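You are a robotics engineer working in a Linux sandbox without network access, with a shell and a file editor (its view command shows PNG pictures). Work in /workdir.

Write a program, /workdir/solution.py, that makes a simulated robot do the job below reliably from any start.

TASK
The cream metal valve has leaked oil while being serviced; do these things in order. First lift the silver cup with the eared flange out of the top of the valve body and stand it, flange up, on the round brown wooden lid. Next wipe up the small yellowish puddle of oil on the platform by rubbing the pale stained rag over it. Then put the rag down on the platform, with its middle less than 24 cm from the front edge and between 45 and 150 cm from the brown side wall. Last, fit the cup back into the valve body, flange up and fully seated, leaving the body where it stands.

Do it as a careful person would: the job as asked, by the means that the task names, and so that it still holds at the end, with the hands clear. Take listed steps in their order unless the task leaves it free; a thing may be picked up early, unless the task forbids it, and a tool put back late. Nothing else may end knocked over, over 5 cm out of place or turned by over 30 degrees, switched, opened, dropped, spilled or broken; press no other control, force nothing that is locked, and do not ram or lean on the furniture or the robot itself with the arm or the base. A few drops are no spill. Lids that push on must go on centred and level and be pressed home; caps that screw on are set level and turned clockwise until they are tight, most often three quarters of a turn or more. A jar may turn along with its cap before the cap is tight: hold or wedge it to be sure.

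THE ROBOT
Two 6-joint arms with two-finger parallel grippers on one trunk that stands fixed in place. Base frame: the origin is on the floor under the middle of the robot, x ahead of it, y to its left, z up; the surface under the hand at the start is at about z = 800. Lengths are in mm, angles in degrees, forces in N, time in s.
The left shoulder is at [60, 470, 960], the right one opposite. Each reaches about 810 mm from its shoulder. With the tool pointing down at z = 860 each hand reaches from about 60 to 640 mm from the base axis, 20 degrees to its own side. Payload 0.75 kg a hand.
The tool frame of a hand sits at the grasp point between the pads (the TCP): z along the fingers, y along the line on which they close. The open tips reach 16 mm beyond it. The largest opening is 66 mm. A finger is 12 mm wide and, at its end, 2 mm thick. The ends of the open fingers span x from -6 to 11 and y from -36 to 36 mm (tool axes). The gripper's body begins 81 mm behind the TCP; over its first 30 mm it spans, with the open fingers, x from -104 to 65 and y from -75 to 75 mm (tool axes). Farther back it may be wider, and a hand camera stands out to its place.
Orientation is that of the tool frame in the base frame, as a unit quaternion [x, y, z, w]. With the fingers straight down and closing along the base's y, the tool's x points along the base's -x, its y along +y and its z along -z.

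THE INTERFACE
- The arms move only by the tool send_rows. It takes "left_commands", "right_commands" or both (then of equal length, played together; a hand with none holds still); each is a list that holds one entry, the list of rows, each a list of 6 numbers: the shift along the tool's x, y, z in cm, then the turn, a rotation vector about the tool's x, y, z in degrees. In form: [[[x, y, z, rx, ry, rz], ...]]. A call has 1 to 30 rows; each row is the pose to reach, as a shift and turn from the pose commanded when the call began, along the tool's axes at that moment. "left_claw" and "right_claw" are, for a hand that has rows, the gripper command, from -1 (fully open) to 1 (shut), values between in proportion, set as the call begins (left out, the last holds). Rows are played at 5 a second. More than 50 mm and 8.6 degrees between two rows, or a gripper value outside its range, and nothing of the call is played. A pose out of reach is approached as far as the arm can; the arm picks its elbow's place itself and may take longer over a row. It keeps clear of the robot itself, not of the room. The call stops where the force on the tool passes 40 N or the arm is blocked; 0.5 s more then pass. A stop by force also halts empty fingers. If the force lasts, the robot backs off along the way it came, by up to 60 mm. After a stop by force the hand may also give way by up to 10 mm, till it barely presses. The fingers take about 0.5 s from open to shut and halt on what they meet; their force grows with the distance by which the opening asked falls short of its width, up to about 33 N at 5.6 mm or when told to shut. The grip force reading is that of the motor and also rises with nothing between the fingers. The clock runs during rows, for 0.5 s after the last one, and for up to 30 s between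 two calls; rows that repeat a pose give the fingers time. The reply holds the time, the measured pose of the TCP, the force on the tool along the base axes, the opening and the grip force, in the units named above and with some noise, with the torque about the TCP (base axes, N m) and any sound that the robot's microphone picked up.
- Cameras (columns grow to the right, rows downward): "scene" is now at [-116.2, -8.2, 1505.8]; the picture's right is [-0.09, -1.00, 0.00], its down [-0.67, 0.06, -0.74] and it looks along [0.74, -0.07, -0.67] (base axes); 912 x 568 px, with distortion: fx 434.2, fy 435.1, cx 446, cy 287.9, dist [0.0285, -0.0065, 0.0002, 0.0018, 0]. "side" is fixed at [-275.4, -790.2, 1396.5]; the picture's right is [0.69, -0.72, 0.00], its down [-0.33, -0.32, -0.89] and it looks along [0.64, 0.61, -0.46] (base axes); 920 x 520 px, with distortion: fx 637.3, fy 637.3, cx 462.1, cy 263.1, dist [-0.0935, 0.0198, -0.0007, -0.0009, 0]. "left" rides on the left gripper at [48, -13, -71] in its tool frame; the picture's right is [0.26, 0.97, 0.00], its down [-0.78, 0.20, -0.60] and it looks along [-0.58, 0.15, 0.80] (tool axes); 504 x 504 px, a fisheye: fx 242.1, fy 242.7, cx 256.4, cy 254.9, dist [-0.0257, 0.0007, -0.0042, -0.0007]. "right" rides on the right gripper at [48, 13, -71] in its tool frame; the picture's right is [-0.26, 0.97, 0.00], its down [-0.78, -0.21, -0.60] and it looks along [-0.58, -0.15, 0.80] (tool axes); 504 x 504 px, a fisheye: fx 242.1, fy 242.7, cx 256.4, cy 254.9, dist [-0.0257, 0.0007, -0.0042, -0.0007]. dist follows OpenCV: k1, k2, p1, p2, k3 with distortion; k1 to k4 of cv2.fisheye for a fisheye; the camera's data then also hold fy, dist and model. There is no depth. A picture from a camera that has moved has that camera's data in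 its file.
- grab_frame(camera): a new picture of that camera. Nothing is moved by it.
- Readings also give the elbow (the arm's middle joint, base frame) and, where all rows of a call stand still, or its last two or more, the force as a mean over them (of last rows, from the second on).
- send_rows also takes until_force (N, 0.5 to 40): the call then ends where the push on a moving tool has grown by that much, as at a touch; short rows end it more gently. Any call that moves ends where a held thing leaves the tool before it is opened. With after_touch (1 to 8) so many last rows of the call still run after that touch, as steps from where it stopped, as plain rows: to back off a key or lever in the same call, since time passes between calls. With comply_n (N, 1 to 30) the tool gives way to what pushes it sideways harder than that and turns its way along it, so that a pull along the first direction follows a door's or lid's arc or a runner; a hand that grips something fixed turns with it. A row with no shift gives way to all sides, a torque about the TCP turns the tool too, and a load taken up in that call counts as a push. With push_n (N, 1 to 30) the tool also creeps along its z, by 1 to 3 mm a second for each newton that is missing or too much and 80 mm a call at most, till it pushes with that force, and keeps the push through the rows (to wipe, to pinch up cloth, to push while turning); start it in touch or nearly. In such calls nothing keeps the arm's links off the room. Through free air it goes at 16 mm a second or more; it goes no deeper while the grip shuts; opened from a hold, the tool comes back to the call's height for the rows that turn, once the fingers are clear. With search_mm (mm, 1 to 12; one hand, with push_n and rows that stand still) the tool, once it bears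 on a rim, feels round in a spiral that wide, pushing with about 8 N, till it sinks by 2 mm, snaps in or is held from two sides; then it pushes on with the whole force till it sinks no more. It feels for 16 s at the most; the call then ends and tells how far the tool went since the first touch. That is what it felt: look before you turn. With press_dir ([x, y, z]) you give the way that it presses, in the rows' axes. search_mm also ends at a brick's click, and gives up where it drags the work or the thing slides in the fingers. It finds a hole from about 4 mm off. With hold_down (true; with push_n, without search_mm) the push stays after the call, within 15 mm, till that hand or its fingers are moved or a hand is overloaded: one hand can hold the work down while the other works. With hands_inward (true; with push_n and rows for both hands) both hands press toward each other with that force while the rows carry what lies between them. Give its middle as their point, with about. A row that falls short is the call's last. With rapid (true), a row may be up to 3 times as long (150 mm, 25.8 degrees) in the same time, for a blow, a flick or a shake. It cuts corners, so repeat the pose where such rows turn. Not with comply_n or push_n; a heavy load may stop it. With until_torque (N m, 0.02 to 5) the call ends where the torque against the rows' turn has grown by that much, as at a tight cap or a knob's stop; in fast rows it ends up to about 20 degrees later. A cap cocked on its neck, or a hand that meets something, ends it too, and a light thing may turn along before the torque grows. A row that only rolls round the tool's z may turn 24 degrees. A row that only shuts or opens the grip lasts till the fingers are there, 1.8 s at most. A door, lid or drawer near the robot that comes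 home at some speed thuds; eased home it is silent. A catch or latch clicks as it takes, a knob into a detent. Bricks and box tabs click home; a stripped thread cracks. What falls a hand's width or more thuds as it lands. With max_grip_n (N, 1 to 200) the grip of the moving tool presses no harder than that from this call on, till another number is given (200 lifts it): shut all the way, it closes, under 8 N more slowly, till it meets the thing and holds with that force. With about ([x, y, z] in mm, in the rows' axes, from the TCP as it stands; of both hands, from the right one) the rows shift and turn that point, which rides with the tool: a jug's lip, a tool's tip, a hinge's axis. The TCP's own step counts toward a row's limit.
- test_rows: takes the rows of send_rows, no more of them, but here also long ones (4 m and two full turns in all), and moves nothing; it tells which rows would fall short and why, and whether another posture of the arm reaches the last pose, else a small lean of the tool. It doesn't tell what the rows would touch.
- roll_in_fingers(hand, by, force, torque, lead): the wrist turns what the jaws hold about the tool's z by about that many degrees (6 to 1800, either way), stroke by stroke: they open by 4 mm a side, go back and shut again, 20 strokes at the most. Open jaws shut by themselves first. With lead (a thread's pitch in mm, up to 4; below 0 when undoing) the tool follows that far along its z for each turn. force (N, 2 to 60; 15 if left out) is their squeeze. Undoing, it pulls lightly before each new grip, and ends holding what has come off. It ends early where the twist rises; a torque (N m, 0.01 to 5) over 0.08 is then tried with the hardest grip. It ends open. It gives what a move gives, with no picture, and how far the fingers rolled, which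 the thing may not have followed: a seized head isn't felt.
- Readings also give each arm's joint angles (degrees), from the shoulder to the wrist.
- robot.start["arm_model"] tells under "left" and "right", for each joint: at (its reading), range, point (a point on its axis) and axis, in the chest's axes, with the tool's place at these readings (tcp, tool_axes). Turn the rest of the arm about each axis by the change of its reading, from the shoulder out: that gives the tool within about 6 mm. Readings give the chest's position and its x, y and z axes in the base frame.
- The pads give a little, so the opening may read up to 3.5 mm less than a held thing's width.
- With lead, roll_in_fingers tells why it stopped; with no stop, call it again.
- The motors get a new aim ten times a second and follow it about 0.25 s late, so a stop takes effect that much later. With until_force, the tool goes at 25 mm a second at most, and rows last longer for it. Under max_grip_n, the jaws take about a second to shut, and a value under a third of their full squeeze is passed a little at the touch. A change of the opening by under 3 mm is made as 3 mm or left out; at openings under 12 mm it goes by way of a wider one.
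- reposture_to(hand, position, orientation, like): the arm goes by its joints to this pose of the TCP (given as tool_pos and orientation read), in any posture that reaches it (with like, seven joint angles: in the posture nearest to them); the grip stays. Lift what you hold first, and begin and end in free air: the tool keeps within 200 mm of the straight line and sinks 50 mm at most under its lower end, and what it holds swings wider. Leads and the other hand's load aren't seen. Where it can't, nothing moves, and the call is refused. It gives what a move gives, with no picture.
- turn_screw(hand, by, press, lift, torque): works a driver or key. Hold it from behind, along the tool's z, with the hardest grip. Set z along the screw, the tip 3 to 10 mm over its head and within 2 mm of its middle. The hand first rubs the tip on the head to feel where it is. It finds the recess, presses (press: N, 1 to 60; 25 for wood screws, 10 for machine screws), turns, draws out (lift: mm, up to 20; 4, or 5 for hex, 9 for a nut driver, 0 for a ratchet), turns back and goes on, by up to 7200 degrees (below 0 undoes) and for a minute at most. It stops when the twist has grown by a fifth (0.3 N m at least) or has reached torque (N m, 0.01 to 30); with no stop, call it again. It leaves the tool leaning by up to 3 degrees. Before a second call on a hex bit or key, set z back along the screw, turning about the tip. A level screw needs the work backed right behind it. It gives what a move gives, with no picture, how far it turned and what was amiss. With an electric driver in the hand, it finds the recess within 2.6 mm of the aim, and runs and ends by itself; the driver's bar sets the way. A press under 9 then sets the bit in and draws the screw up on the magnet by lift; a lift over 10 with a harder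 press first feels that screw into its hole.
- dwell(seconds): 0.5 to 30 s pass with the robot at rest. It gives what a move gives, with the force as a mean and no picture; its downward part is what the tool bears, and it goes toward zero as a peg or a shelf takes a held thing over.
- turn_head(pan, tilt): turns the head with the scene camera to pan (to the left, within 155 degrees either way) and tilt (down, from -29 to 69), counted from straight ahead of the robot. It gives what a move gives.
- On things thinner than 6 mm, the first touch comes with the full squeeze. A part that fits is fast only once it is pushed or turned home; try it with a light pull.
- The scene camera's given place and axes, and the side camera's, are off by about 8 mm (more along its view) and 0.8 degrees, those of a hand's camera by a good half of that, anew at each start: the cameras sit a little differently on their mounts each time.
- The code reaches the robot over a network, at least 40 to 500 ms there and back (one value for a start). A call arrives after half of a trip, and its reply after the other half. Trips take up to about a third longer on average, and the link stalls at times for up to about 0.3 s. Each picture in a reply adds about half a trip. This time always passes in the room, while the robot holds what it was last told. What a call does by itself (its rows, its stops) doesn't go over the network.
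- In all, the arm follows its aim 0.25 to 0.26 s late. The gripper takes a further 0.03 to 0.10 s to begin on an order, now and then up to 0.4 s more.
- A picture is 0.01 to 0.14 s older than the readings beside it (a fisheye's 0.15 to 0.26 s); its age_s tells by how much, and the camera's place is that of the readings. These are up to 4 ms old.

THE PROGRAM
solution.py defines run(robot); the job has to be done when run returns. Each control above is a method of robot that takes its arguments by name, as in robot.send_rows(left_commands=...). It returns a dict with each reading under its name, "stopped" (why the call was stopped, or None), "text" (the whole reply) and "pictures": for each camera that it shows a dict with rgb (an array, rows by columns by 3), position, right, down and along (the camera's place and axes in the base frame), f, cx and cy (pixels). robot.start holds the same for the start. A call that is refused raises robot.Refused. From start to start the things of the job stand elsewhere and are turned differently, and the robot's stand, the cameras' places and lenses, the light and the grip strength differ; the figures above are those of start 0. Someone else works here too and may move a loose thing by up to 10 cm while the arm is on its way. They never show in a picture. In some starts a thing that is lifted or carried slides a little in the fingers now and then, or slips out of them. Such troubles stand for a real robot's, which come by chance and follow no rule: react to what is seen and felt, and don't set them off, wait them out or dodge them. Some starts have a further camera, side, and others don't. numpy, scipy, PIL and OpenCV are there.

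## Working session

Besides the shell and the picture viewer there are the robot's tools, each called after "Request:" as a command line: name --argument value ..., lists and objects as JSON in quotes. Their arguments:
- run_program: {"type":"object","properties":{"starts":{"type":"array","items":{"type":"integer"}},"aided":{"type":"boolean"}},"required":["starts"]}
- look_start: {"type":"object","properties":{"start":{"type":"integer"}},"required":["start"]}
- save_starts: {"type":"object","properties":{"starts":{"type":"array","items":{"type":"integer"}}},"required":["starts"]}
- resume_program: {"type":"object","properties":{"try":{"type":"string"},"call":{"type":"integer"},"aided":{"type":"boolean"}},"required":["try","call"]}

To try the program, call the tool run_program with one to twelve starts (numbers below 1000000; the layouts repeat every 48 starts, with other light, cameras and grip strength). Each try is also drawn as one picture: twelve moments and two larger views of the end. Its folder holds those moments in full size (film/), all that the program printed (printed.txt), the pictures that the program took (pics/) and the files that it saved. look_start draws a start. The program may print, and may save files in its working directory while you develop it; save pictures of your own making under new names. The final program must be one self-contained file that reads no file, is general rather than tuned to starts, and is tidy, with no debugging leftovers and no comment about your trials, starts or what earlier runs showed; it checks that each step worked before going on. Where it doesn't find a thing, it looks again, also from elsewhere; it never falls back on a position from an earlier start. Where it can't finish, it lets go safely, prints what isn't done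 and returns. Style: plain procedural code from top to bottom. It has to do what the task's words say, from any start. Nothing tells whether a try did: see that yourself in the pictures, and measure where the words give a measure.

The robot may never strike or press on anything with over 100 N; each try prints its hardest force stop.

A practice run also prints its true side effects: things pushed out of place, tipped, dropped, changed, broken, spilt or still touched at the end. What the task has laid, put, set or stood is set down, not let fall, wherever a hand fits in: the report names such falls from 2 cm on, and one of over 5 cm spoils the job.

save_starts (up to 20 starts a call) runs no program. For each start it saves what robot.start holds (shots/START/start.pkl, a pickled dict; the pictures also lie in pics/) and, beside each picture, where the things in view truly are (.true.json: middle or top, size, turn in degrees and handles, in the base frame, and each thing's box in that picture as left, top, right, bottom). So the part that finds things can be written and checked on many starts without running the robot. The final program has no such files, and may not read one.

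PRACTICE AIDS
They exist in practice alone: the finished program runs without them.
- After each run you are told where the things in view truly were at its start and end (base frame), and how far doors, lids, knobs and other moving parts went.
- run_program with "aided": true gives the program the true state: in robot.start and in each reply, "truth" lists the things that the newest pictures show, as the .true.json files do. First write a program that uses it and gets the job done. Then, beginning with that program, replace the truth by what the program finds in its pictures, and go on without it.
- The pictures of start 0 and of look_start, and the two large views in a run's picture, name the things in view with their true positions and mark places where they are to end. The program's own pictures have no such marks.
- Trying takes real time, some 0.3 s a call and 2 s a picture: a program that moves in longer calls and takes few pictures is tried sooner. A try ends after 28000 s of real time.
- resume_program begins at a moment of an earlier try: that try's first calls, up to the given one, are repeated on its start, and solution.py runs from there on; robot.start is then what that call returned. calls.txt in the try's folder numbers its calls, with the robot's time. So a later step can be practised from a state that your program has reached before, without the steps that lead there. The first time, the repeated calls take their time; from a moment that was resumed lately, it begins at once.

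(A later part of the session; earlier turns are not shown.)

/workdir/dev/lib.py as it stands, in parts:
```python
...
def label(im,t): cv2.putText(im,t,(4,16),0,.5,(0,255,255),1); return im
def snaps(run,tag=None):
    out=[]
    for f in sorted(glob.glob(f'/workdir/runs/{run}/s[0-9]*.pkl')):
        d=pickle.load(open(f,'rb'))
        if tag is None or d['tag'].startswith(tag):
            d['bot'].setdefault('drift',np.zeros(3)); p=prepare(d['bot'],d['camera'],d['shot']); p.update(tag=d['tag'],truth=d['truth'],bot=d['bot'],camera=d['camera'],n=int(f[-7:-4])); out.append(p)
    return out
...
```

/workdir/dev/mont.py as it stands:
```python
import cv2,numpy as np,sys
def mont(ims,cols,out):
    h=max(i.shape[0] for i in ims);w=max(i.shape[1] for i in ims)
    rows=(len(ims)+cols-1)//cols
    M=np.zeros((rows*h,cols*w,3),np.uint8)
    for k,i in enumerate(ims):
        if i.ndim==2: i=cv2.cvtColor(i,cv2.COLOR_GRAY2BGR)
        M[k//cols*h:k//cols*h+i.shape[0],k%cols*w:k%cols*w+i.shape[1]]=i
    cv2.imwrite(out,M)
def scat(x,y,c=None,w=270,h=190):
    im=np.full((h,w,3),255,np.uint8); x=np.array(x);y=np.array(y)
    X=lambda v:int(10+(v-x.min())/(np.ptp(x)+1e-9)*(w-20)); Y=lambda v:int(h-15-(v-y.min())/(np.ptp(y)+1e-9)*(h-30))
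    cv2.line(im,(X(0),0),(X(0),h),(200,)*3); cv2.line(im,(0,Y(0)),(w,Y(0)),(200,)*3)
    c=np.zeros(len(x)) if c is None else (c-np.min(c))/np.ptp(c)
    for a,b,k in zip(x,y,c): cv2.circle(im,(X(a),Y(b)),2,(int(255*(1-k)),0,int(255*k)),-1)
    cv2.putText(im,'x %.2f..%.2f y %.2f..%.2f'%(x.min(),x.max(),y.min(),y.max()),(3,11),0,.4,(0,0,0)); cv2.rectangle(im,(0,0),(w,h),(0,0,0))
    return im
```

Request:
run_program --starts '[19,8,1,3,4,5,6,7,9,10,12,17]' --aided true

```text
start 19: the program ran to its end; ended at 432 s after 185 calls; force stops 0; side effects: none; picture: runs/020_start19/film.png
truly, at the start (base frame, mm): flanged cup middle [444.0, -61.0, 905.0], turned 33.0 degrees; wooden lid middle [295.0, 269.0, 819.0], turned -44.0 degrees; wiping rag middle [579.0, -328.0, 806.0], its own corners [[458.0, -243.0, 801.0], [508.0, -422.0, 801.0], [663.0, -464.0, 801.0], [610.0, -190.0, 801.0]], 78% lying open; platform front strip top [340.0, -200.0, 800.0], turned -90.0 degrees; valve body seat top [439.0, -55.0, 877.0], turned 45.0 degrees; valve body middle [444.0, -61.0, 841.0], turned 45.0 degrees; oily cotton waste middle [639.0, 173.0, 819.0]; flake of brake lining middle [548.0, 296.0, 801.0], turned -82.0 degrees
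truly, at the end (base frame, mm): flanged cup middle [244.0, 439.0, 828.0], turned 27.0 degrees; wooden lid middle [295.0, 268.0, 819.0], turned -43.0 degrees; wiping rag middle [579.0, -328.0, 806.0], its own corners [[458.0, -243.0, 801.0], [508.0, -422.0, 801.0], [663.0, -464.0, 801.0], [610.0, -190.0, 801.0]], 78% lying open; platform front strip top [340.0, -200.0, 800.0], turned -90.0 degrees; valve body seat top [439.0, -55.0, 877.0], turned 45.0 degrees; wire brush middle [515.0, -650.0, 820.0], turned -86.0 degrees; flake of brake lining middle [548.0, 296.0, 801.0], turned -82.0 degrees; degreaser spray trigger middle [527.0, -816.0, 1025.0], turned to -0.0 degrees (shut 0.0, open 20.0); pale cotton waste middle [616.0, 374.0, 825.0]; plaster chip middle [576.0, 249.0, 802.0], turned -60.0 degrees
truly, parts that move: degreaser spray trigger turns from 0 (shut) to 20 (open) degrees: -0 at the start, -0 to -0 on the way, -0 at the end
The cup has slipped out of the fingers.
Stopped: the cup is nowhere to be seen
Not done: fitting the cup back.

start 8: the program ran to its end; ended at 356 s after 155 calls; force stops 0; side effects: none; picture: runs/020_start8/film.png
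truly, at the start (base frame, mm): flanged cup middle [422.0, -137.0, 905.0], turned -96.0 degrees; wooden lid middle [402.0, 240.0, 819.0], turned 42.0 degrees; wiping rag middle [579.0, -328.0, 806.0], its own corners [[458.0, -244.0, 801.0], [508.0, -422.0, 801.0], [663.0, -464.0, 801.0], [610.0, -190.0, 801.0]], 78% lying open; platform front strip top [340.0, -200.0, 800.0], turned -90.0 degrees; valve body seat top [430.0, -137.0, 877.0], turned -84.0 degrees; valve body middle [422.0, -137.0, 841.0], turned -84.0 degrees; pale cotton waste middle [616.0, 374.0, 825.0]; flake of brake lining middle [548.0, 295.0, 801.0], turned -82.0 degrees; stone mortar middle [719.0, 640.0, 859.0], turned -90.0 degrees
truly, at the end (base frame, mm): flanged cup middle [425.0, -136.0, 905.0], turned -97.0 degrees; wooden lid middle [402.0, 240.0, 819.0], turned 42.0 degrees; wiping rag middle [579.0, -328.0, 806.0], its own corners [[458.0, -244.0, 801.0], [508.0, -422.0, 801.0], [663.0, -464.0, 801.0], [610.0, -190.0, 801.0]], 78% lying open; platform front strip top [340.0, -200.0, 800.0], turned -90.0 degrees; valve body seat top [432.0, -136.0, 877.0], turned -86.0 degrees; flake of brake lining middle [548.0, 295.0, 801.0], turned -82.0 degrees; wire brush middle [515.0, -650.0, 820.0], turned -86.0 degrees; degreaser spray trigger middle [527.0, -816.0, 1025.0], turned to -0.0 degrees (shut 0.0, open 20.0); pale cotton waste middle [616.0, 374.0, 825.0]; plaster chip middle [576.0, 249.0, 802.0], turned -60.0 degrees
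truly, parts that move: degreaser spray trigger turns from 0 (shut) to 20 (open) degrees: -0 at the start, -0 to -0 on the way, -0 at the end
All done.

start 1: the program ran to its end; ended at 261 s after 146 calls; force stops 0; side effects: none; picture: runs/020_start1/film.png
truly, at the start (base frame, mm): flanged cup middle [397.0, 42.0, 905.0], turned 40.0 degrees; wooden lid middle [434.0, 235.0, 819.0], turned -166.0 degrees; wiping rag middle [579.0, -278.0, 806.0], its own corners [[458.0, -193.0, 801.0], [508.0, -372.0, 801.0], [663.0, -414.0, 801.0], [610.0, -140.0, 801.0]], 78% lying open; platform front strip top [340.0, -150.0, 800.0], turned -90.0 degrees; valve body seat top [391.0, 47.0, 877.0], turned 52.0 degrees; valve body middle [396.0, 41.0, 841.0], turned 52.0 degrees
truly, at the end (base frame, mm): flanged cup middle [396.0, 41.0, 905.0], turned 40.0 degrees; wooden lid middle [434.0, 235.0, 819.0], turned -166.0 degrees; wiping rag middle [579.0, -278.0, 806.0], its own corners [[458.0, -193.0, 801.0], [508.0, -372.0, 801.0], [663.0, -414.0, 801.0], [610.0, -140.0, 801.0]], 78% lying open; platform front strip top [340.0, -150.0, 800.0], turned -90.0 degrees; valve body seat top [391.0, 47.0, 877.0], turned 52.0 degrees; degreaser spray trigger middle [527.0, -766.0, 1025.0], turned to -0.0 degrees (shut 0.0, open 20.0); wire brush middle [515.0, -600.0, 820.0], turned -86.0 degrees; flake of brake lining middle [548.0, 346.0, 801.0], turned -82.0 degrees; pale cotton waste middle [616.0, 424.0, 825.0]; plaster chip middle [576.0, 299.0, 802.0], turned -60.0 degrees; nut middle [614.0, -615.0, 818.0], turned -50.0 degrees; degreaser spray middle [540.0, -800.0, 935.0], turned -70.0 degrees
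truly, parts that move: degreaser spray trigger turns from 0 (shut) to 20 (open) degrees: -0 at the start, -0 to -0 on the way, -0 at the end
All done.

start 3: the program ran to its end; ended at 289 s after 146 calls; force stops 0; side effects: none; picture: runs/020_start3/film.png
truly, at the start (base frame, mm): flanged cup middle [389.0, -17.0, 905.0], turned 1.0 degrees; wooden lid middle [459.0, 219.0, 819.0], turned -128.0 degrees; wiping rag middle [579.0, -278.0, 806.0], its own corners [[458.0, -194.0, 801.0], [508.0, -372.0, 801.0], [663.0, -414.0, 801.0], [610.0, -140.0, 801.0]], 78% lying open; platform front strip top [340.0, -150.0, 800.0], turned -90.0 degrees; valve body seat top [388.0, -9.0, 877.0], turned 13.0 degrees; valve body middle [389.0, -17.0, 841.0], turned 13.0 degrees
truly, at the end (base frame, mm): flanged cup middle [388.0, -16.0, 905.0], turned 1.0 degrees; wooden lid middle [459.0, 219.0, 819.0], turned -128.0 degrees; wiping rag middle [579.0, -278.0, 806.0], its own corners [[458.0, -194.0, 801.0], [508.0, -372.0, 801.0], [663.0, -414.0, 801.0], [610.0, -140.0, 801.0]], 78% lying open; platform front strip top [340.0, -150.0, 800.0], turned -90.0 degrees; valve body seat top [388.0, -9.0, 877.0], turned 13.0 degrees; degreaser spray trigger middle [527.0, -766.0, 1025.0], turned to -0.0 degrees (shut 0.0, open 20.0); wire brush middle [515.0, -600.0, 820.0], turned -86.0 degrees; flake of brake lining middle [548.0, 345.0, 801.0], turned -82.0 degrees; pale cotton waste middle [616.0, 424.0, 825.0]; nut middle [614.0, -615.0, 818.0], turned -50.0 degrees; degreaser spray middle [540.0, -800.0, 935.0], turned -70.0 degrees
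truly, parts that move: degreaser spray trigger turns from 0 (shut) to 20 (open) degrees: -0 at the start, -0 to -0 on the way, -0 at the end
All done.

start 4: the program ran to its end; ended at 401 s after 183 calls; force stops 0; side effects: none; picture: runs/020_start4/film.png
truly, at the start (base frame, mm): flanged cup middle [376.0, 45.0, 905.0], turned 133.0 degrees; wooden lid middle [306.0, 256.0, 819.0], turned -173.0 degrees; wiping rag middle [579.0, -278.0, 806.0], its own corners [[458.0, -194.0, 801.0], [508.0, -372.0, 801.0], [663.0, -414.0, 801.0], [610.0, -140.0, 801.0]], 78% lying open; platform front strip top [340.0, -150.0, 800.0], turned -90.0 degrees; valve body seat top [371.0, 39.0, 877.0], turned 145.0 degrees; valve body middle [376.0, 45.0, 841.0], turned 145.0 degrees
truly, at the end (base frame, mm): flanged cup middle [647.0, 134.0, 842.0], turned 134.0 degrees; wooden lid middle [306.0, 256.0, 819.0], turned -173.0 degrees; wiping rag middle [579.0, -278.0, 806.0], its own corners [[458.0, -194.0, 801.0], [508.0, -372.0, 801.0], [663.0, -414.0, 801.0], [610.0, -140.0, 801.0]], 78% lying open; platform front strip top [340.0, -150.0, 800.0], turned -90.0 degrees; valve body seat top [371.0, 39.0, 877.0], turned 144.0 degrees; degreaser spray trigger middle [527.0, -766.0, 1025.0], turned to -0.0 degrees (shut 0.0, open 20.0); wire brush middle [515.0, -600.0, 820.0], turned -86.0 degrees; flake of brake lining middle [548.0, 345.0, 801.0], turned -82.0 degrees; pale cotton waste middle [616.0, 424.0, 825.0]; plaster chip middle [576.0, 299.0, 802.0], turned -60.0 degrees
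truly, parts that move: degreaser spray trigger turns from 0 (shut) to 20 (open) degrees: -0 at the start, -0 to -0 on the way, -0 at the end
Stopped: the cup is nowhere to be seen
Not done: fitting the cup back.

start 5: the program ran to its end; ended at 265 s after 148 calls; force stops 0; side effects: none; picture: runs/020_start5/film.png
truly, at the start (base frame, mm): flanged cup middle [439.0, 132.0, 905.0], turned 26.0 degrees; wooden lid middle [279.0, 137.0, 819.0], turned 89.0 degrees; wiping rag middle [579.0, -228.0, 806.0], its own corners [[458.0, -144.0, 801.0], [508.0, -322.0, 801.0], [663.0, -364.0, 801.0], [610.0, -90.0, 801.0]], 78% lying open; platform front strip top [340.0, -100.0, 800.0], turned -90.0 degrees; valve body seat top [434.0, 138.0, 877.0], turned 38.0 degrees; valve body middle [438.0, 131.0, 841.0], turned 38.0 degrees
truly, at the end (base frame, mm): flanged cup middle [438.0, 131.0, 905.0], turned 27.0 degrees; wooden lid middle [279.0, 137.0, 819.0], turned 89.0 degrees; wiping rag middle [579.0, -228.0, 806.0], its own corners [[458.0, -144.0, 801.0], [508.0, -322.0, 801.0], [663.0, -364.0, 801.0], [610.0, -90.0, 801.0]], 78% lying open; platform front strip top [340.0, -100.0, 800.0], turned -90.0 degrees; valve body seat top [434.0, 138.0, 877.0], turned 38.0 degrees; degreaser spray trigger middle [527.0, -716.0, 1025.0], turned to -0.0 degrees (shut 0.0, open 20.0); wire brush middle [515.0, -550.0, 820.0], turned -86.0 degrees; flake of brake lining middle [548.0, 395.0, 801.0], turned -82.0 degrees; pale cotton waste middle [616.0, 474.0, 825.0]; valve body middle [438.0, 131.0, 841.0], turned 38.0 degrees; degreaser spray middle [540.0, -750.0, 935.0], turned -70.0 degrees; nut middle [614.0, -565.0, 818.0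], turned -50.0 degrees
truly, parts that move: degreaser spray trigger turns from 0 (shut) to 20 (open) degrees: -0 at the start, -0 to -0 on the way, -0 at the end
All done.

start 6: the program ran to its end; ended at 249 s after 136 calls; force stops 0; side effects: none; picture: runs/020_start6/film.png
truly, at the start (base frame, mm): flanged cup middle [399.0, -34.0, 905.0], turned 161.0 degrees; wooden lid middle [282.0, 118.0, 819.0], turned 92.0 degrees; wiping rag middle [579.0, -278.0, 806.0], its own corners [[458.0, -193.0, 801.0], [508.0, -372.0, 801.0], [663.0, -414.0, 801.0], [610.0, -140.0, 801.0]], 78% lying open; platform front strip top [340.0, -150.0, 800.0], turned -90.0 degrees; valve body seat top [397.0, -42.0, 877.0], turned 173.0 degrees; valve body middle [399.0, -35.0, 841.0], turned 173.0 degrees; wire brush middle [515.0, -600.0, 820.0], turned -86.0 degrees; degreaser spray trigger middle [527.0, -766.0, 1025.0], turned to -0.0 degrees (shut 0.0, open 20.0); nut middle [614.0, -615.0, 818.0], turned -50.0 degrees
truly, at the end (base frame, mm): flanged cup middle [363.0, 470.0, 828.0], turned -146.0 degrees; wooden lid middle [282.0, 118.0, 819.0], turned 92.0 degrees; wiping rag middle [579.0, -278.0, 806.0], its own corners [[458.0, -193.0, 801.0], [508.0, -372.0, 801.0], [663.0, -414.0, 801.0], [610.0, -140.0, 801.0]], 78% lying open; platform front strip top [340.0, -150.0, 800.0], turned -90.0 degrees; valve body seat top [396.0, -40.0, 877.0], turned 173.0 degrees; degreaser spray trigger middle [527.0, -766.0, 1025.0], turned to -0.0 degrees (shut 0.0, open 20.0); wire brush middle [515.0, -600.0, 820.0], turned -86.0 degrees; flake of brake lining middle [548.0, 346.0, 801.0], turned -82.0 degrees; pale cotton waste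 middle [616.0, 424.0, 825.0]; nut middle [614.0, -615.0, 818.0], turned -50.0 degrees
truly, parts that move: degreaser spray trigger turns from 0 (shut) to 20 (open) degrees: -0 at the start, -0 to -0 on the way, -0 at the end
Stopped: the cup's place is out of reach
Not done: standing the cup on the lid, wiping up the oil, putting the rag down, fitting the cup back.

start 7: the program ran to its end; ended at 258 s after 143 calls; force stops 0; side effects: none; picture: runs/020_start7/film.png
truly, at the start (base frame, mm): flanged cup middle [366.0, 108.0, 905.0], turned -167.0 degrees; wooden lid middle [334.0, 279.0, 819.0], turned 9.0 degrees; wiping rag middle [579.0, -278.0, 806.0], its own corners [[458.0, -194.0, 801.0], [508.0, -372.0, 801.0], [663.0, -414.0, 801.0], [610.0, -140.0, 801.0]], 78% lying open; platform front strip top [340.0, -150.0, 800.0], turned -90.0 degrees; valve body seat top [369.0, 101.0, 877.0], turned -155.0 degrees; valve body middle [366.0, 108.0, 841.0], turned -155.0 degrees
truly, at the end (base frame, mm): flanged cup middle [365.0, 108.0, 905.0], turned -167.0 degrees; wooden lid middle [334.0, 279.0, 819.0], turned 9.0 degrees; wiping rag middle [579.0, -278.0, 806.0], its own corners [[458.0, -194.0, 801.0], [508.0, -372.0, 801.0], [663.0, -414.0, 801.0], [610.0, -140.0, 801.0]], 78% lying open; platform front strip top [340.0, -150.0, 800.0], turned -90.0 degrees; valve body seat top [368.0, 101.0, 877.0], turned -155.0 degrees; degreaser spray trigger middle [527.0, -766.0, 1025.0], turned to -0.0 degrees (shut 0.0, open 20.0); wire brush middle [515.0, -600.0, 820.0], turned -86.0 degrees; flake of brake lining middle [548.0, 345.0, 801.0], turned -82.0 degrees; pale cotton waste middle [616.0, 424.0, 825.0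]; valve body middle [366.0, 109.0, 841.0], turned -155.0 degrees; nut middle [614.0, -615.0, 818.0], turned -50.0 degrees; degreaser spray middle [540.0, -800.0, 935.0], turned -70.0 degrees
truly, parts that move: degreaser spray trigger turns from 0 (shut) to 20 (open) degrees: -0 at the start, -0 to -0 on the way, -0 at the end
All done.

start 9: the program ran to its end; ended at 264 s after 134 calls; force stops 0; side effects: none; picture: runs/020_start9/film.png
truly, at the start (base frame, mm): flanged cup middle [407.0, -29.0, 905.0], turned 142.0 degrees; wooden lid middle [407.0, 229.0, 819.0], turned 114.0 degrees; wiping rag middle [579.0, -328.0, 806.0], its own corners [[458.0, -243.0, 801.0], [508.0, -422.0, 801.0], [663.0, -464.0, 801.0], [610.0, -190.0, 801.0]], 78% lying open; platform front strip top [340.0, -200.0, 800.0], turned -90.0 degrees; valve body seat top [403.0, -36.0, 877.0], turned 154.0 degrees; valve body middle [408.0, -30.0, 841.0], turned 154.0 degrees; oily cotton waste middle [639.0, 173.0, 819.0]; flake of brake lining middle [548.0, 296.0, 801.0], turned -82.0 degrees
truly, at the end (base frame, mm): flanged cup middle [351.0, 465.0, 828.0], turned -166.0 degrees; wooden lid middle [407.0, 229.0, 819.0], turned 114.0 degrees; wiping rag middle [579.0, -328.0, 806.0], its own corners [[458.0, -243.0, 801.0], [508.0, -422.0, 801.0], [663.0, -464.0, 801.0], [610.0, -190.0, 801.0]], 78% lying open; platform front strip top [340.0, -200.0, 800.0], turned -90.0 degrees; valve body seat top [403.0, -36.0, 877.0], turned 154.0 degrees; wire brush middle [515.0, -650.0, 820.0], turned -86.0 degrees; flake of brake lining middle [548.0, 296.0, 801.0], turned -82.0 degrees; degreaser spray trigger middle [527.0, -816.0, 1025.0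], turned to -0.0 degrees (shut 0.0, open 20.0); pale cotton waste middle [616.0, 374.0, 825.0]
truly, parts that move: degreaser spray trigger turns from 0 (shut) to 20 (open) degrees: -0 at the start, -0 to -0 on the way, -0 at the end
Stopped: the cup's place is out of reach
Not done: standing the cup on the lid, wiping up the oil, putting the rag down, fitting the cup back.

start 10: the program ran to its end; ended at 323 s after 161 calls; force stops 0; side effects: none; picture: runs/020_start10/film.png
truly, at the start (base frame, mm): flanged cup middle [380.0, 23.0, 905.0], turned 15.0 degrees; wooden lid middle [362.0, 359.0, 819.0], turned 6.0 degrees; wiping rag middle [579.0, -178.0, 806.0], its own corners [[458.0, -94.0, 801.0], [508.0, -272.0, 801.0], [663.0, -314.0, 801.0], [610.0, -40.0, 801.0]], 78% lying open; platform front strip top [340.0, -50.0, 800.0], turned -90.0 degrees; valve body seat top [377.0, 30.0, 877.0], turned 26.0 degrees; valve body middle [380.0, 23.0, 841.0], turned 26.0 degrees
truly, at the end (base frame, mm): flanged cup middle [380.0, 25.0, 905.0], turned 16.0 degrees; wooden lid middle [362.0, 359.0, 819.0], turned 6.0 degrees; wiping rag middle [579.0, -178.0, 806.0], its own corners [[458.0, -94.0, 801.0], [508.0, -272.0, 801.0], [663.0, -314.0, 801.0], [610.0, -40.0, 801.0]], 78% lying open; platform front strip top [340.0, -50.0, 800.0], turned -90.0 degrees; valve body seat top [377.0, 30.0, 877.0], turned 26.0 degrees; degreaser spray trigger middle [527.0, -666.0, 1025.0], turned to -0.0 degrees (shut 0.0, open 20.0); wire brush middle [515.0, -500.0, 820.0], turned -86.0 degrees; flake of brake lining middle [548.0, 445.0, 801.0], turned -82.0 degrees; degreaser spray middle [540.0, -700.0, 935.0], turned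 -70.0 degrees; pale cotton waste middle [616.0, 524.0, 825.0]; nut middle [614.0, -515.0, 818.0], turned -50.0 degrees; lid middle [670.0, -675.0, 953.0], turned 110.0 degrees; oily cotton waste middle [639.0, 323.0, 819.0]
truly, parts that move: degreaser spray trigger turns from 0 (shut) to 20 (open) degrees: -0 at the start, -0 to -0 on the way, -0 at the end
All done.

start 12: the program ran to its end; ended at 271 s after 160 calls; force stops 0; side effects: none; picture: runs/020_start12/film.png
truly, at the start (base frame, mm): flanged cup middle [450.0, -1.0, 905.0], turned 153.0 degrees; wooden lid middle [318.0, 394.0, 819.0], turned 57.0 degrees; wiping rag middle [579.0, -228.0, 806.0], its own corners [[458.0, -143.0, 801.0], [508.0, -322.0, 801.0], [663.0, -364.0, 801.0], [610.0, -90.0, 801.0]], 78% lying open; platform front strip top [340.0, -100.0, 800.0], turned -90.0 degrees; valve body seat top [448.0, -9.0, 877.0], turned 165.0 degrees; valve body middle [451.0, -1.0, 841.0], turned 165.0 degrees
truly, at the end (base frame, mm): flanged cup middle [450.0, 0.0, 905.0], turned 154.0 degrees; wooden lid middle [318.0, 394.0, 819.0], turned 57.0 degrees; wiping rag middle [579.0, -228.0, 806.0], its own corners [[458.0, -143.0, 801.0], [508.0, -322.0, 801.0], [663.0, -364.0, 801.0], [610.0, -90.0, 801.0]], 78% lying open; platform front strip top [340.0, -100.0, 800.0], turned -90.0 degrees; valve body seat top [447.0, -8.0, 877.0], turned 165.0 degrees; degreaser spray trigger middle [527.0, -716.0, 1025.0], turned to -0.0 degrees (shut 0.0, open 20.0); wire brush middle [515.0, -550.0, 820.0], turned -86.0 degrees; flake of brake lining middle [548.0, 396.0, 801.0], turned -82.0 degrees; pale cotton waste middle [616.0, 474.0, 825.0];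 degreaser spray middle [540.0, -750.0, 935.0], turned -70.0 degrees; nut middle [614.0, -565.0, 818.0], turned -50.0 degrees
truly, parts that move: degreaser spray trigger turns from 0 (shut) to 20 (open) degrees: -0 at the start, -0 to -0 on the way, -0 at the end
All done.

start 17: the program ran to its end; ended at 434 s after 229 calls; force stops 0; side effects: none; picture: runs/020_start17/film.png
truly, at the start (base frame, mm): flanged cup middle [474.0, -31.0, 905.0], turned 88.0 degrees; wooden lid middle [328.0, 342.0, 819.0], turned 97.0 degrees; wiping rag middle [579.0, -278.0, 806.0], its own corners [[458.0, -194.0, 801.0], [508.0, -372.0, 801.0], [663.0, -414.0, 801.0], [610.0, -140.0, 801.0]], 78% lying open; platform front strip top [340.0, -150.0, 800.0], turned -90.0 degrees; valve body seat top [466.0, -31.0, 877.0], turned 100.0 degrees; valve body middle [474.0, -31.0, 841.0], turned 100.0 degrees; oily cotton waste middle [639.0, 223.0, 819.0]; flake of brake lining middle [548.0, 345.0, 801.0], turned -82.0 degrees
truly, at the end (base frame, mm): flanged cup middle [475.0, -32.0, 905.0], turned 89.0 degrees; wooden lid middle [328.0, 342.0, 819.0], turned 97.0 degrees; wiping rag middle [579.0, -278.0, 806.0], its own corners [[458.0, -194.0, 801.0], [508.0, -372.0, 801.0], [663.0, -414.0, 801.0], [610.0, -140.0, 801.0]], 78% lying open; platform front strip top [340.0, -150.0, 800.0], turned -90.0 degrees; valve body seat top [467.0, -32.0, 877.0], turned 100.0 degrees; degreaser spray trigger middle [527.0, -766.0, 1025.0], turned to -0.0 degrees (shut 0.0, open 20.0); wire brush middle [515.0, -600.0, 820.0], turned -86.0 degrees; flake of brake lining middle [548.0, 345.0, 801.0], turned -82.0 degrees; pale cotton waste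 middle [616.0, 424.0, 825.0]; nut middle [614.0, -615.0, 818.0], turned -50.0 degrees; degreaser spray middle [540.0, -800.0, 935.0], turned -70.0 degrees
truly, parts that move: degreaser spray trigger turns from 0 (shut) to 20 (open) degrees: -0 at the start, -0 to -0 on the way, -0 at the end
All done.
```

```bash
cd /workdir/runs; for s in 19 4; do echo == $s; sed -n '/wall/,$p' 020_start$s/log.txt | grep -v "  sight\| down " | cut -c1-150; done; for s in 6 9; do echo == $s;  sed -n '/wall/,$p' 020_start$s/log.txt | cut -c1-150; done
```

```text
== 19
 16 t125 wall 768.0 202.0 [ 376. -252.  800.]
 16 t125 pick [ 52.    1.  -30.  -32.   13.   32.8   3. ] (array([  53.4,   33.2,   72.8,   -4.1,   38.5, -121.5]), 22.87851225841701)
 19 t155   at grip [ 1.  -0.1 -0.3  0.2 -0.   0.1]
 20 t167   held 0.77 9.8 [443.6 -62.5 966.7] [-2.   0.9  0.5 -1.8 -0.9 -1. ]
 21 t176   held 0.93 9.8 [233.6 231.3 959.6] [-0.2 -0.1  0.2  0.1  0.1  0.3]
 21 t176   lid seen [292. 270. 838.] [290. 270. 838.]
 22 t198   held 0.92 9.7 [290.  269.5 920.9] [ 0.7  0.   1.2 -2.7  0.4  1.2]
 24 t230 on lid? [7.4 1.  0.6] [284. 266. 838.]
 24 t230 pick [ 90.    0.    0.  -32.   18.5  32.8   0. ] (array([ 20.7, -17.5, 150.9,  47.4,  31.3,   7. ]), 21.305854741171515)
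 27 t255   at grip [ 1.2 -0.5  0.1 -0.4  0.2  0. ]
 28 t266   held 0.84 12.2 [293.5 268.6 930.1] [-1.4  0.6 -0.8  0.8  1.2  0.2]
 28 t266   STOPPED [ 19.5 -31.1 135.4  29.3  55.1  30.5] [0.2, -2.4, 0.4] stopped in row 6 (left hand): the held thing left the tool; the commanded po
 29 t271 MISHAP The cup has slipped out of the fingers.
 30 t287   outline cup_edges 0.46 [467.3 -75.2 855.9] -113
 31 t294   outline cup_edges 0.45 [ 595.5 -310.5  855.9] -55
 32 t301   outline cup_edges 0.46 [ 577.1 -304.5  855.9] -55
 33 t313   outline cup_edges 0.54 [450.9 -93.3 856. ] -131
 35 t340   outline cup_edges 0.46 [ 586.2 -308.2  855.9] -55
 36 t347   outline cup_edges 0.46 [467.  -84.  855.9] -125
 37 t355   outline cup_edges 0.44 [ 576.9 -304.6  855.9] -55
 38 t366   outline cup_edges 0.50 [456.9 -83.9 855.8] -47
 39 t380   outline cup_edges 0.30 [596.2 286.8 856. ] 33
 40 t394   outline cup_edges 0.40 [542.5 441.  856. ] 175
 41 t408   outline cup_edges 0.43 [ 603.7 -368.5  932.4] 48
 42 t422   outline cup_edges 0.28 [ 593.9 -340.5  855.9] -22
== 4
 16 t132 wall 828.0 200.0 [ 370. -198.  800.]
 16 t132 pick [ 52.    1.    0.  -32.   13.   32.8  -0. ] (array([ 67.5,  22.8,  86.9, -28.9,  59.6,  -3.5]), 29.201808522588838)
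 19 t159   at grip [-0.3 -0.   0.7 -0.   0.  -0.1]
 20 t170   held 0.85 9.2 [372.2  54.2 966.2] [ 0.7  0.9 -1.1 -1.8  2.4  0.9]
 21 t178   held 0.79 9.2 [324.9 264.3 961. ] [ 0.1 -0.6 -0.7  0.4  0.1 -0.4]
 21 t178   lid seen [304. 264. 838.] [296. 260. 838.]
 22 t184   held 0.82 9.2 [295.7 260.4 920.1] [-0.3  0.1  0.6 -0.3  0.2  0.2]
 26 t220 on lid? [ 1.8 -3.1  0.2] [298. 260. 838.]
 26 t220 pick [ 52.    1.    0.  -32.   13.   32.8  -0. ] (array([ 69. ,   0.8, 130.7, -39.8,  56.3,  26.1]), 46.34280710385795)
 29 t248   at grip [-0.5 -0.2  0.3 -0.1  0.  -0.2]
 30 t259   held 0.83 10.6 [299.7 263.1 914. ] [  0.7   4.  -11.3  -3.5  13.5   4.8]
 31 t267   held 0.45 4.6 [352.4  39.  984. ] [-15.5  -7.5 -15.3  35.1  18.7  -7.1]
 31 t267   body 0.78 seen 0.89 [362.3  42.1 884.4] [-2.5 -0.9 -0.5 -0.   0.3 -0.7]
 32 t275   held 0.45 4.6 [353.9  42.3 942.9] [-14.1  -7.4 -16.   35.5  18.4  -7.1]
 32 t275   touch 1 [-1.2  1.2 -6.1] [-6.9 -2.4 27.6]
 34 t308   outline cup_edges 0.47 [ 576.6 -260.8  855.9] -56
 35 t316   outline cup_edges 0.45 [ 580.3 -260.4  855.9] -56
 36 t323   outline cup_edges 0.44 [ 557.1 -203.   856. ] -73
 37 t336   outline cup_edges 0.38 [ 589.5 -237.8  855.9] -91
 38 t351   outline cup_edges 0.33 [358.2  11.  855.7] 148
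 39 t363   outline cup_edges 0.37 [555.7 481.1 894.2] 47
 40 t376   outline cup_edges 0.39 [596.5  75.4 894.1] 175
 41 t390   outline cup_edges 0.26 [ 531.7 -215.1  856. ] 162
== 6
 16 t115 wall 832.0 210.0 [ 378. -198.  800.]
 16 t115 pick [-76.    0.    0.  -32.   13.5  32.8   0. ] (array([43.2, 31.9, 77.7, 39.3, 51.1, 17.9]), 25.060371589638308)
 17 t127   sight 0.83 [402.  -30.1 931.1] [ 0.4  2.  -1.   0.  -0.3  0.7]
 18 t133   sight 0.82 [401.9 -29.7 931. ] [-0.1  0.4 -0.1 -0.1  0.1  0. ]
 19 t138   sight 0.84 [401.7 -29.8 930.9] [-0.2 -0.  -0.1  0.1 -0.  -0.1]
 19 t138   at grip [ 0.4 -0.6  0.3 -0.1 -0.2  0. ]
 20 t148   held 0.78 8.9 [402.  -28.1 964.5] [-0.7 -0.8 -1.5  2.2  0.3  0.2]
 21 t155   held 0.83 8.9 [299.5 106.1 962. ] [-0.3 -0.3 -0.1  1.  -0.8  0.2]
 21 t155   lid seen [284. 124. 838.] [286. 124. 838.]
 22 t161   held 0.77 8.9 [286.2 122.9 919.2] [ 0.2  0.1 -0.3 -0.4  0.7 -0. ]
 22 t161   down 14 [ 0.9 15.4  0.2]
 22 t161   down 6 [0.7 4.9 0.3]
 22 t161   down 0 [0.9 0.5 0.2]
 22 t161   down -5 [ 0.2 -3.   0.1]
 22 t161   down -10 [ 3.7 -3.   1.2]
 23 t178   sight 0.88 [287.  120.  891.5] [ 0.5 -1.4  0.5  1.5 -0.6 -0.1]
 24 t185 on lid? [777.6  -2.5   0.9] [ 772. -488.  838.]
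 24 t185 pick [-76.    0.    0.  -32.   13.5  32.8   0. ] (array([ 39.5,   6.3, 122.9,  42.3,  41.4,   0.1]), 31.3945865125402)
 25 t198   sight 0.88 [287.1 119.6 891.7] [ 0.1 -0.5  0.2 -0.   0.1 -0.1]
 26 t203   sight 0.86 [286.7 120.1 891.7] [-0.4  0.5 -0.   0.  -0.1  0.1]
 27 t208   sight 0.85 [286.6 120.7 891.6] [-0.1  0.6 -0.1  0.   0.1  0. ]
 27 t208   at grip [-0.3 -1.3  0.  -0.3 -0.  -0.4]
 28 t219   held 0.77 8.9 [284.5 118.1 926.7] [-0.2 -0.7 -1.8  3.  -0.2 -0.3]
== 9
 16 t125 wall 804.0 202.0 [ 374. -252.  800.]
 16 t125 pick [-76.    0.  -10.  -32.   13.5  32.8   1. ] (array([41. , 35.7, 71.5, 40.6, 55.8,  2.6]), 22.272792069717006)
 17 t138   sight 0.90 [409.2 -28.1 928.5] [-0.9  1.  -3.7  0.7  0.6 -0.1]
 18 t144   sight 0.85 [409.  -28.3 928.8] [-0.2 -0.3  0.3 -0.  -0.1  0. ]
 19 t149   sight 0.84 [408.8 -28.5 929.4] [-0.1 -0.2  0.6 -0.2  0.1 -0.3]
 19 t149   at grip [-1.1  0.2 -0.7  0.2  0.1  0.1]
 20 t160   held 0.80 9.2 [412.2 -23.3 961.5] [ 1.  -0.6  0.1 -0.5 -1.1  0.2]
 21 t167   held 0.78 9.2 [403.7 180.1 961.7] [-0.7 -0.2 -0.5  0.5 -0.1  0. ]
 21 t167   lid seen [406. 240. 838.] [406. 232. 838.]
 22 t173   held 0.86 9.2 [405.9 231.8 918.8] [ 0.1  0.5  0.  -0.   0.1 -0. ]
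 22 t173   down 14 [ 0.3 14.4  0.1]
 22 t173   down 6 [0.5 6.7 0.2]
 22 t173   down 0 [ 1.3 -0.1  0.2]
 22 t173   down -5 [ 0.6 -3.7  0.5]
 22 t173   down -10 [ 2.7 -4.3  0.7]
 23 t192   sight 0.89 [407.9 231.2 889.5] [-0.1 -0.2 -0.2  1.5  0.9 -0.7]
 24 t200 on lid? [867.4  -4.5   1.1] [ 774. -554.  838.]
 24 t200 pick [-76.    0.  -10.  -32.   13.5  32.8   1. ] (array([ 15.7,   9.7, 118.6,  42.9,  44.1, -17.4]), 34.09830313338486)
 25 t211   sight 0.88 [407.8 231.7 889.4] [-0.2  0.5 -0.1  0.   0.1  0. ]
 26 t217   sight 0.88 [407.9 231.2 889.9] [ 0.1 -0.5  0.5 -0.  -0.1 -0. ]
 27 t222   sight 0.85 [407.8 230.8 890.3] [-0.1 -0.4  0.4 -0.3  0.1 -0.1]
 27 t222   at grip [-0.3  0.  -1.3  0.1 -0.1 -0. ]
 28 t234   held 0.84 9.2 [408.  230.5 927.4] [-0.3  0.4  1.8 -1.2  0.3 -0.6]
```

```bash
cd /workdir/runs; for s in 8 1 3 5 7 10 12 17; do echo == $s; sed -n '/wall/,$p' 020_start$s/log.txt | grep  "touch\|MISHAP\|STOP\|?\|pick" | cut -c1-100;  grep "  held" 020_start$s/log.txt | tr -d '[]' | awk '{m=0; for(i=9;i<=14;i++) if($i*$i>m) m=$i*$i; if(m>12||$4<0.7) print}'; done; grep " down " 020_start4/log.txt 020_start19/log.txt; sed -n '/^1[34][0-9] /p' 020_start19/calls.txt | tr '\n' ';'
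```

```text
== 8
 16 t129 pick [-104.     0.    30.   -32.    13.5   32.8   -3. ] (array([ 61. ,  40.7,  65.3,  -1.1,
 24 t243 on lid? [6.4 3.8 0.9] [400. 240. 838.]
 24 t243 pick [-90.    0.   20.  -32.   13.5  32.8  -2. ] (array([  52.6,    4.4,  127.9,  -56.3,   
 30 t321   touch 1 [-1.1  1.3 -6.8] [-0.5  1.3 -9.1]
 31 t341 seated? [1.6 2.  0.5]
 20 t176   held 0.78 9.2  423.8 -137.9  968.2  3.   1.1 -1.   1.   1.  -7.7
== 1
 16 t116 pick [ 90.    1.   -0.  -32.   18.5  32.8   0. ] (array([ 51.8,  16.3,  97. ,   1.9,  41.5,
 24 t193 on lid? [ 3.8 -0.3  0.6] [438. 232. 838.]
 24 t193 pick [ 52.    0.    0.  -32.   13.   32.8  -0. ] (array([ 14.1,  12.1, 114.4,  41.7,  47. ,
 30 t237   touch 1 [ 0.7 -0.  -5.8] [ 1.2 -0.2 -6.9]
 31 t255 seated? [2.3 2.9 0.9]
 20 t153   held 0.69 12.6 397.8  42.6 965.2 -1.9  2.8 -0.2  0.7 -0.2  0.9
== 3
 16 t127 pick [ 90.    1.   -0.  -32.   18.5  32.8   0. ] (array([  46.9,   29.6,   75.6,   21.1,   
 24 t214 on lid? [7.2 0.6 1.2] [460. 226. 838.]
 24 t214 pick [ 90.    0.    0.  -32.   18.5  32.8   0. ] (array([ 19.8,  10.8, 117.9,  41.7,  31.4,
 30 t263   touch 1 [-0.4  0.2 -6.9] [-0.2  0.5 -7. ]
 31 t282 seated? [2.1 0.6 0.3]
== 5
 16 t121 pick [ 90.    1.   -0.  -32.   18.5  32.8   0. ] (array([  35.2,   11.9,  103.5,   18.5,   
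 24 t200 on lid? [8.7 0.5 0.7] [268. 134. 838.]
 24 t200 pick [ 52.    0.    0.  -32.   13.   32.8  -0. ] (array([ 35.1,  10.8, 116.3,  40.3,  56. ,
 30 t243   touch 1 [ 0.4 -0.4 -5.7] [-0.3 -0.1 -5.9]
 31 t260 seated? [1.9 1.3 0.8]
== 7
 16 t120 pick [-90.    0.    0.  -32.   13.5  32.8   0. ] (array([ 36.7,   5.1, 119.4,  46.8,  32.7,
 24 t189 on lid? [ 7.2 -0.8  0.5] [330. 276. 838.]
 24 t189 pick [-90.    0.    0.  -32.   13.5  32.8   0. ] (array([ 14.2, -10.8, 143.1,  44.9,  35.4,
 30 t234   touch 1 [ 1.6  0.8 -6.9] [ 1.7  0.7 -6. ]
 31 t250 seated? [ 1.1 -0.2  0.1]
== 10
 16 t128 pick [ 90.    1.   -0.  -32.   18.5  32.8   0. ] (array([  47.4,   18.5,   93.7,   17.7,   
 24 t233 on lid? [ 6.1 -2.6  1.3] [356. 372. 838.]
 24 t233 pick [ 90.    0.    0.  -32.   18.5  32.8   0. ] (array([ -8. ,  -7.2, 142.3,  48.3,  43.8,
 30 t285   touch 1 [ 0.6 -0.7 -1.4] [ 2.9 -0.8 -0.8]
 31 t297   touch 2 [-0.6  0.3 -5.1] [ 1.  -0.1 -4.9]
 32 t315 seated? [1.2 0.2 0.4]
 20 t170   held 0.69 12.6 382.4  30.4 965.8 -0.8  3.1  0.3  0.9 -0.5  1.8
 21 t179   held 0.77 12.0 362.2 372.1 951.3  2.9 -1.3 -7.6  5.9  4.   2.2
 22 t200   held 0.61 12.0 355.4 369.  919.3 -0.1  0.6  0.2 -0.3  0.  -0.3
 29 t278   held 0.77 12.2 422.2  29.8 999.9  0.3 -0.7 -4.5  3.9  1.  -0.1
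== 12
 16 t112 pick [-76.    0.  -10.  -32.   13.5  32.8   1. ] (array([37.7, 33.1, 76. , 39.8, 49.8,  7.5
 25 t193 on lid? [16.9 -7.   1. ] [320. 390. 838.]
 25 t193 pick [-76.    0.  -10.  -32.   13.5  32.8   1. ] (array([-14.9, -13.5, 147.6,  47. ,  42.4,
 31 t239   touch 1 [-2.   1.2 -3.1] [-2.7  1.3 -0. ]
 32 t249   touch 2 [-1.7  3.2 -3.6] [-2.   2.5 -1.2]
 33 t265 seated? [ 2.9 -3.3  0.4]
== 17
 16 t126 pick [ 52.    0.    0.  -32.   13.   32.8  -0. ] (array([ 51.4,  32.5,  70.7,  -0.6,  49.1,
 25 t231 on lid? [ 2.8 -0.7  0.7] [320. 350. 838.]
 25 t231 pick [ 52.    1.    0.  -32.   13.   32.8  -0. ] (array([ 44.7, -23.6, 154.5, -43.1,  31.1,
 31 t283   touch 1 [-3.6  0.4 -1.4] [-2.5  0.6  0. ]
 32 t295   touch 2 [-1.8  0.6 -1.4] [-1.2  1.4 -0.1]
 33 t307   touch 3 [ 0.1 -2.7 -5.1] [ 0.7 -1.4 -2.8]
 34 t325 seated? [5.  5.  8.3]
 34 t325 pick [ 52.    0.    0.  -32.   13.   32.8  -0. ] (array([ 53.4,  28.4,  80.6,  -8.5,  36.4,
 40 t379   touch 1 [-1.9 -0.  -1.8] [-1.6  0.2 -1.9]
 41 t392   touch 2 [-1.6 -0.8 -2.5] [-0.5 -0.  -1.9]
 42 t404   touch 3 [ 0.2 -0.6 -8.6] [ 1.   0.2 -8. ]
 43 t422 seated? [ 2.7 -0.4  0.4]
 21 t175   held 0.78 9.0 343.5 375.4 954.6  1.3  1.3 -3.3  1.7  2.7  3.5
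 30 t277   held 0.69 9.2  461.6  -45.5 1002.7 -0.2 -0.5 -0.5  0.6  0.3  0.1
020_start4/log.txt: 22 t184   down 14 [ 0.3 14.5  0.3]
020_start4/log.txt: 22 t184   down 6 [0.8 6.7 0.3]
020_start4/log.txt: 22 t184   down 0 [ 0.6 -1.1  0.1]
020_start4/log.txt: 22 t184   down -5 [ 0.5 -2.8  0.3]
020_start4/log.txt: 22 t184   down -10 [ 3.4 -3.5  0.8]
020_start19/log.txt: 22 t198   down 14 [ 0.1 14.4  0.2]
020_start19/log.txt: 22 t198   down 6 [1.9 6.9 0.4]
020_start19/log.txt: 22 t198   down 0 [0.9 0.9 0.3]
020_start19/log.txt: 22 t198   down -5 [ 2.5 -0.   0.7]
130 273.2 s send_rows;131 274.8 s send_rows;132 276.1 s send_rows;133 277.9 s send_rows;134 279.9 s send_rows;135 282.3 s send_rows;136 285.4 s send_rows;137 286.7 s turn_head;138 287.0 s grab_frame;139 294.0 s turn_head;140 294.2 s grab_frame;141 301.0 s turn_head;142 301.3 s grab_frame;143 310.6 s send_rows;144 311.7 s send_rows;145 313.0 s dwell;146 313.2 s grab_frame;147 319.7 s send_rows;148 323.1 s send_rows;149 328.5 s send_rows;
```

```bash
cd /workdir/dev; python3 - <<'E'
from lib import *
S=snaps('020_start4'); S2=snaps('020_start19')
for i in (29,30,31,32,33,34): print(S[i]['truth'].get('flanged cup'))
print(S2[30]['truth'].get('flanged cup'))
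ims=[label(S[i]['rgb'][:,:,::-1].copy(),str(i)) for i in (20,30,31,32)]+[S[34]['rgb'][:504,100:604,::-1].copy(),S2[29]['rgb'][:504,:504,::-1].copy()]
mont(ims,3,'/tmp/a.png')
E
```

```text
{'name': 'flanged cup', 'centre': [309.0, 258.0, 866.0], 'size': [128.0, 104.0, 56.0], 'yaw': 150.0, 'tilt': 0, 'foot_top_z': [838.0, 894.0]}
{'name': 'flanged cup', 'centre': [303.0, 259.0, 889.0], 'size': [128.0, 104.0, 56.0], 'yaw': 154.0, 'tilt': 14, 'foot_top_z': [842.0, 936.0]}
{'name': 'flanged cup', 'centre': [386.0, 46.0, 1004.0], 'size': [128.0, 104.0, 56.0], 'yaw': 128.0, 'tilt': 41, 'foot_top_z': [929.0, 1079.0]}
{'name': 'flanged cup', 'centre': [387.0, 50.0, 964.0], 'size': [128.0, 104.0, 56.0], 'yaw': 128.0, 'tilt': 42, 'foot_top_z': [889.0, 1040.0]}
{'name': 'flanged cup', 'centre': [647.0, 134.0, 842.0], 'size': [128.0, 104.0, 56.0], 'yaw': 134.0, 'tilt': 77, 'foot_top_z': [761.0, 924.0]}
{'name': 'flanged cup', 'centre': [647.0, 134.0, 842.0], 'size': [128.0, 104.0, 56.0], 'yaw': 134.0, 'tilt': 77, 'foot_top_z': [761.0, 924.0]}
{'name': 'flanged cup', 'centre': [244.0, 439.0, 828.0], 'size': [128.0, 104.0, 56.0], 'yaw': 27.0, 'tilt': 180, 'foot_top_z': [800.0, 856.0]}
```

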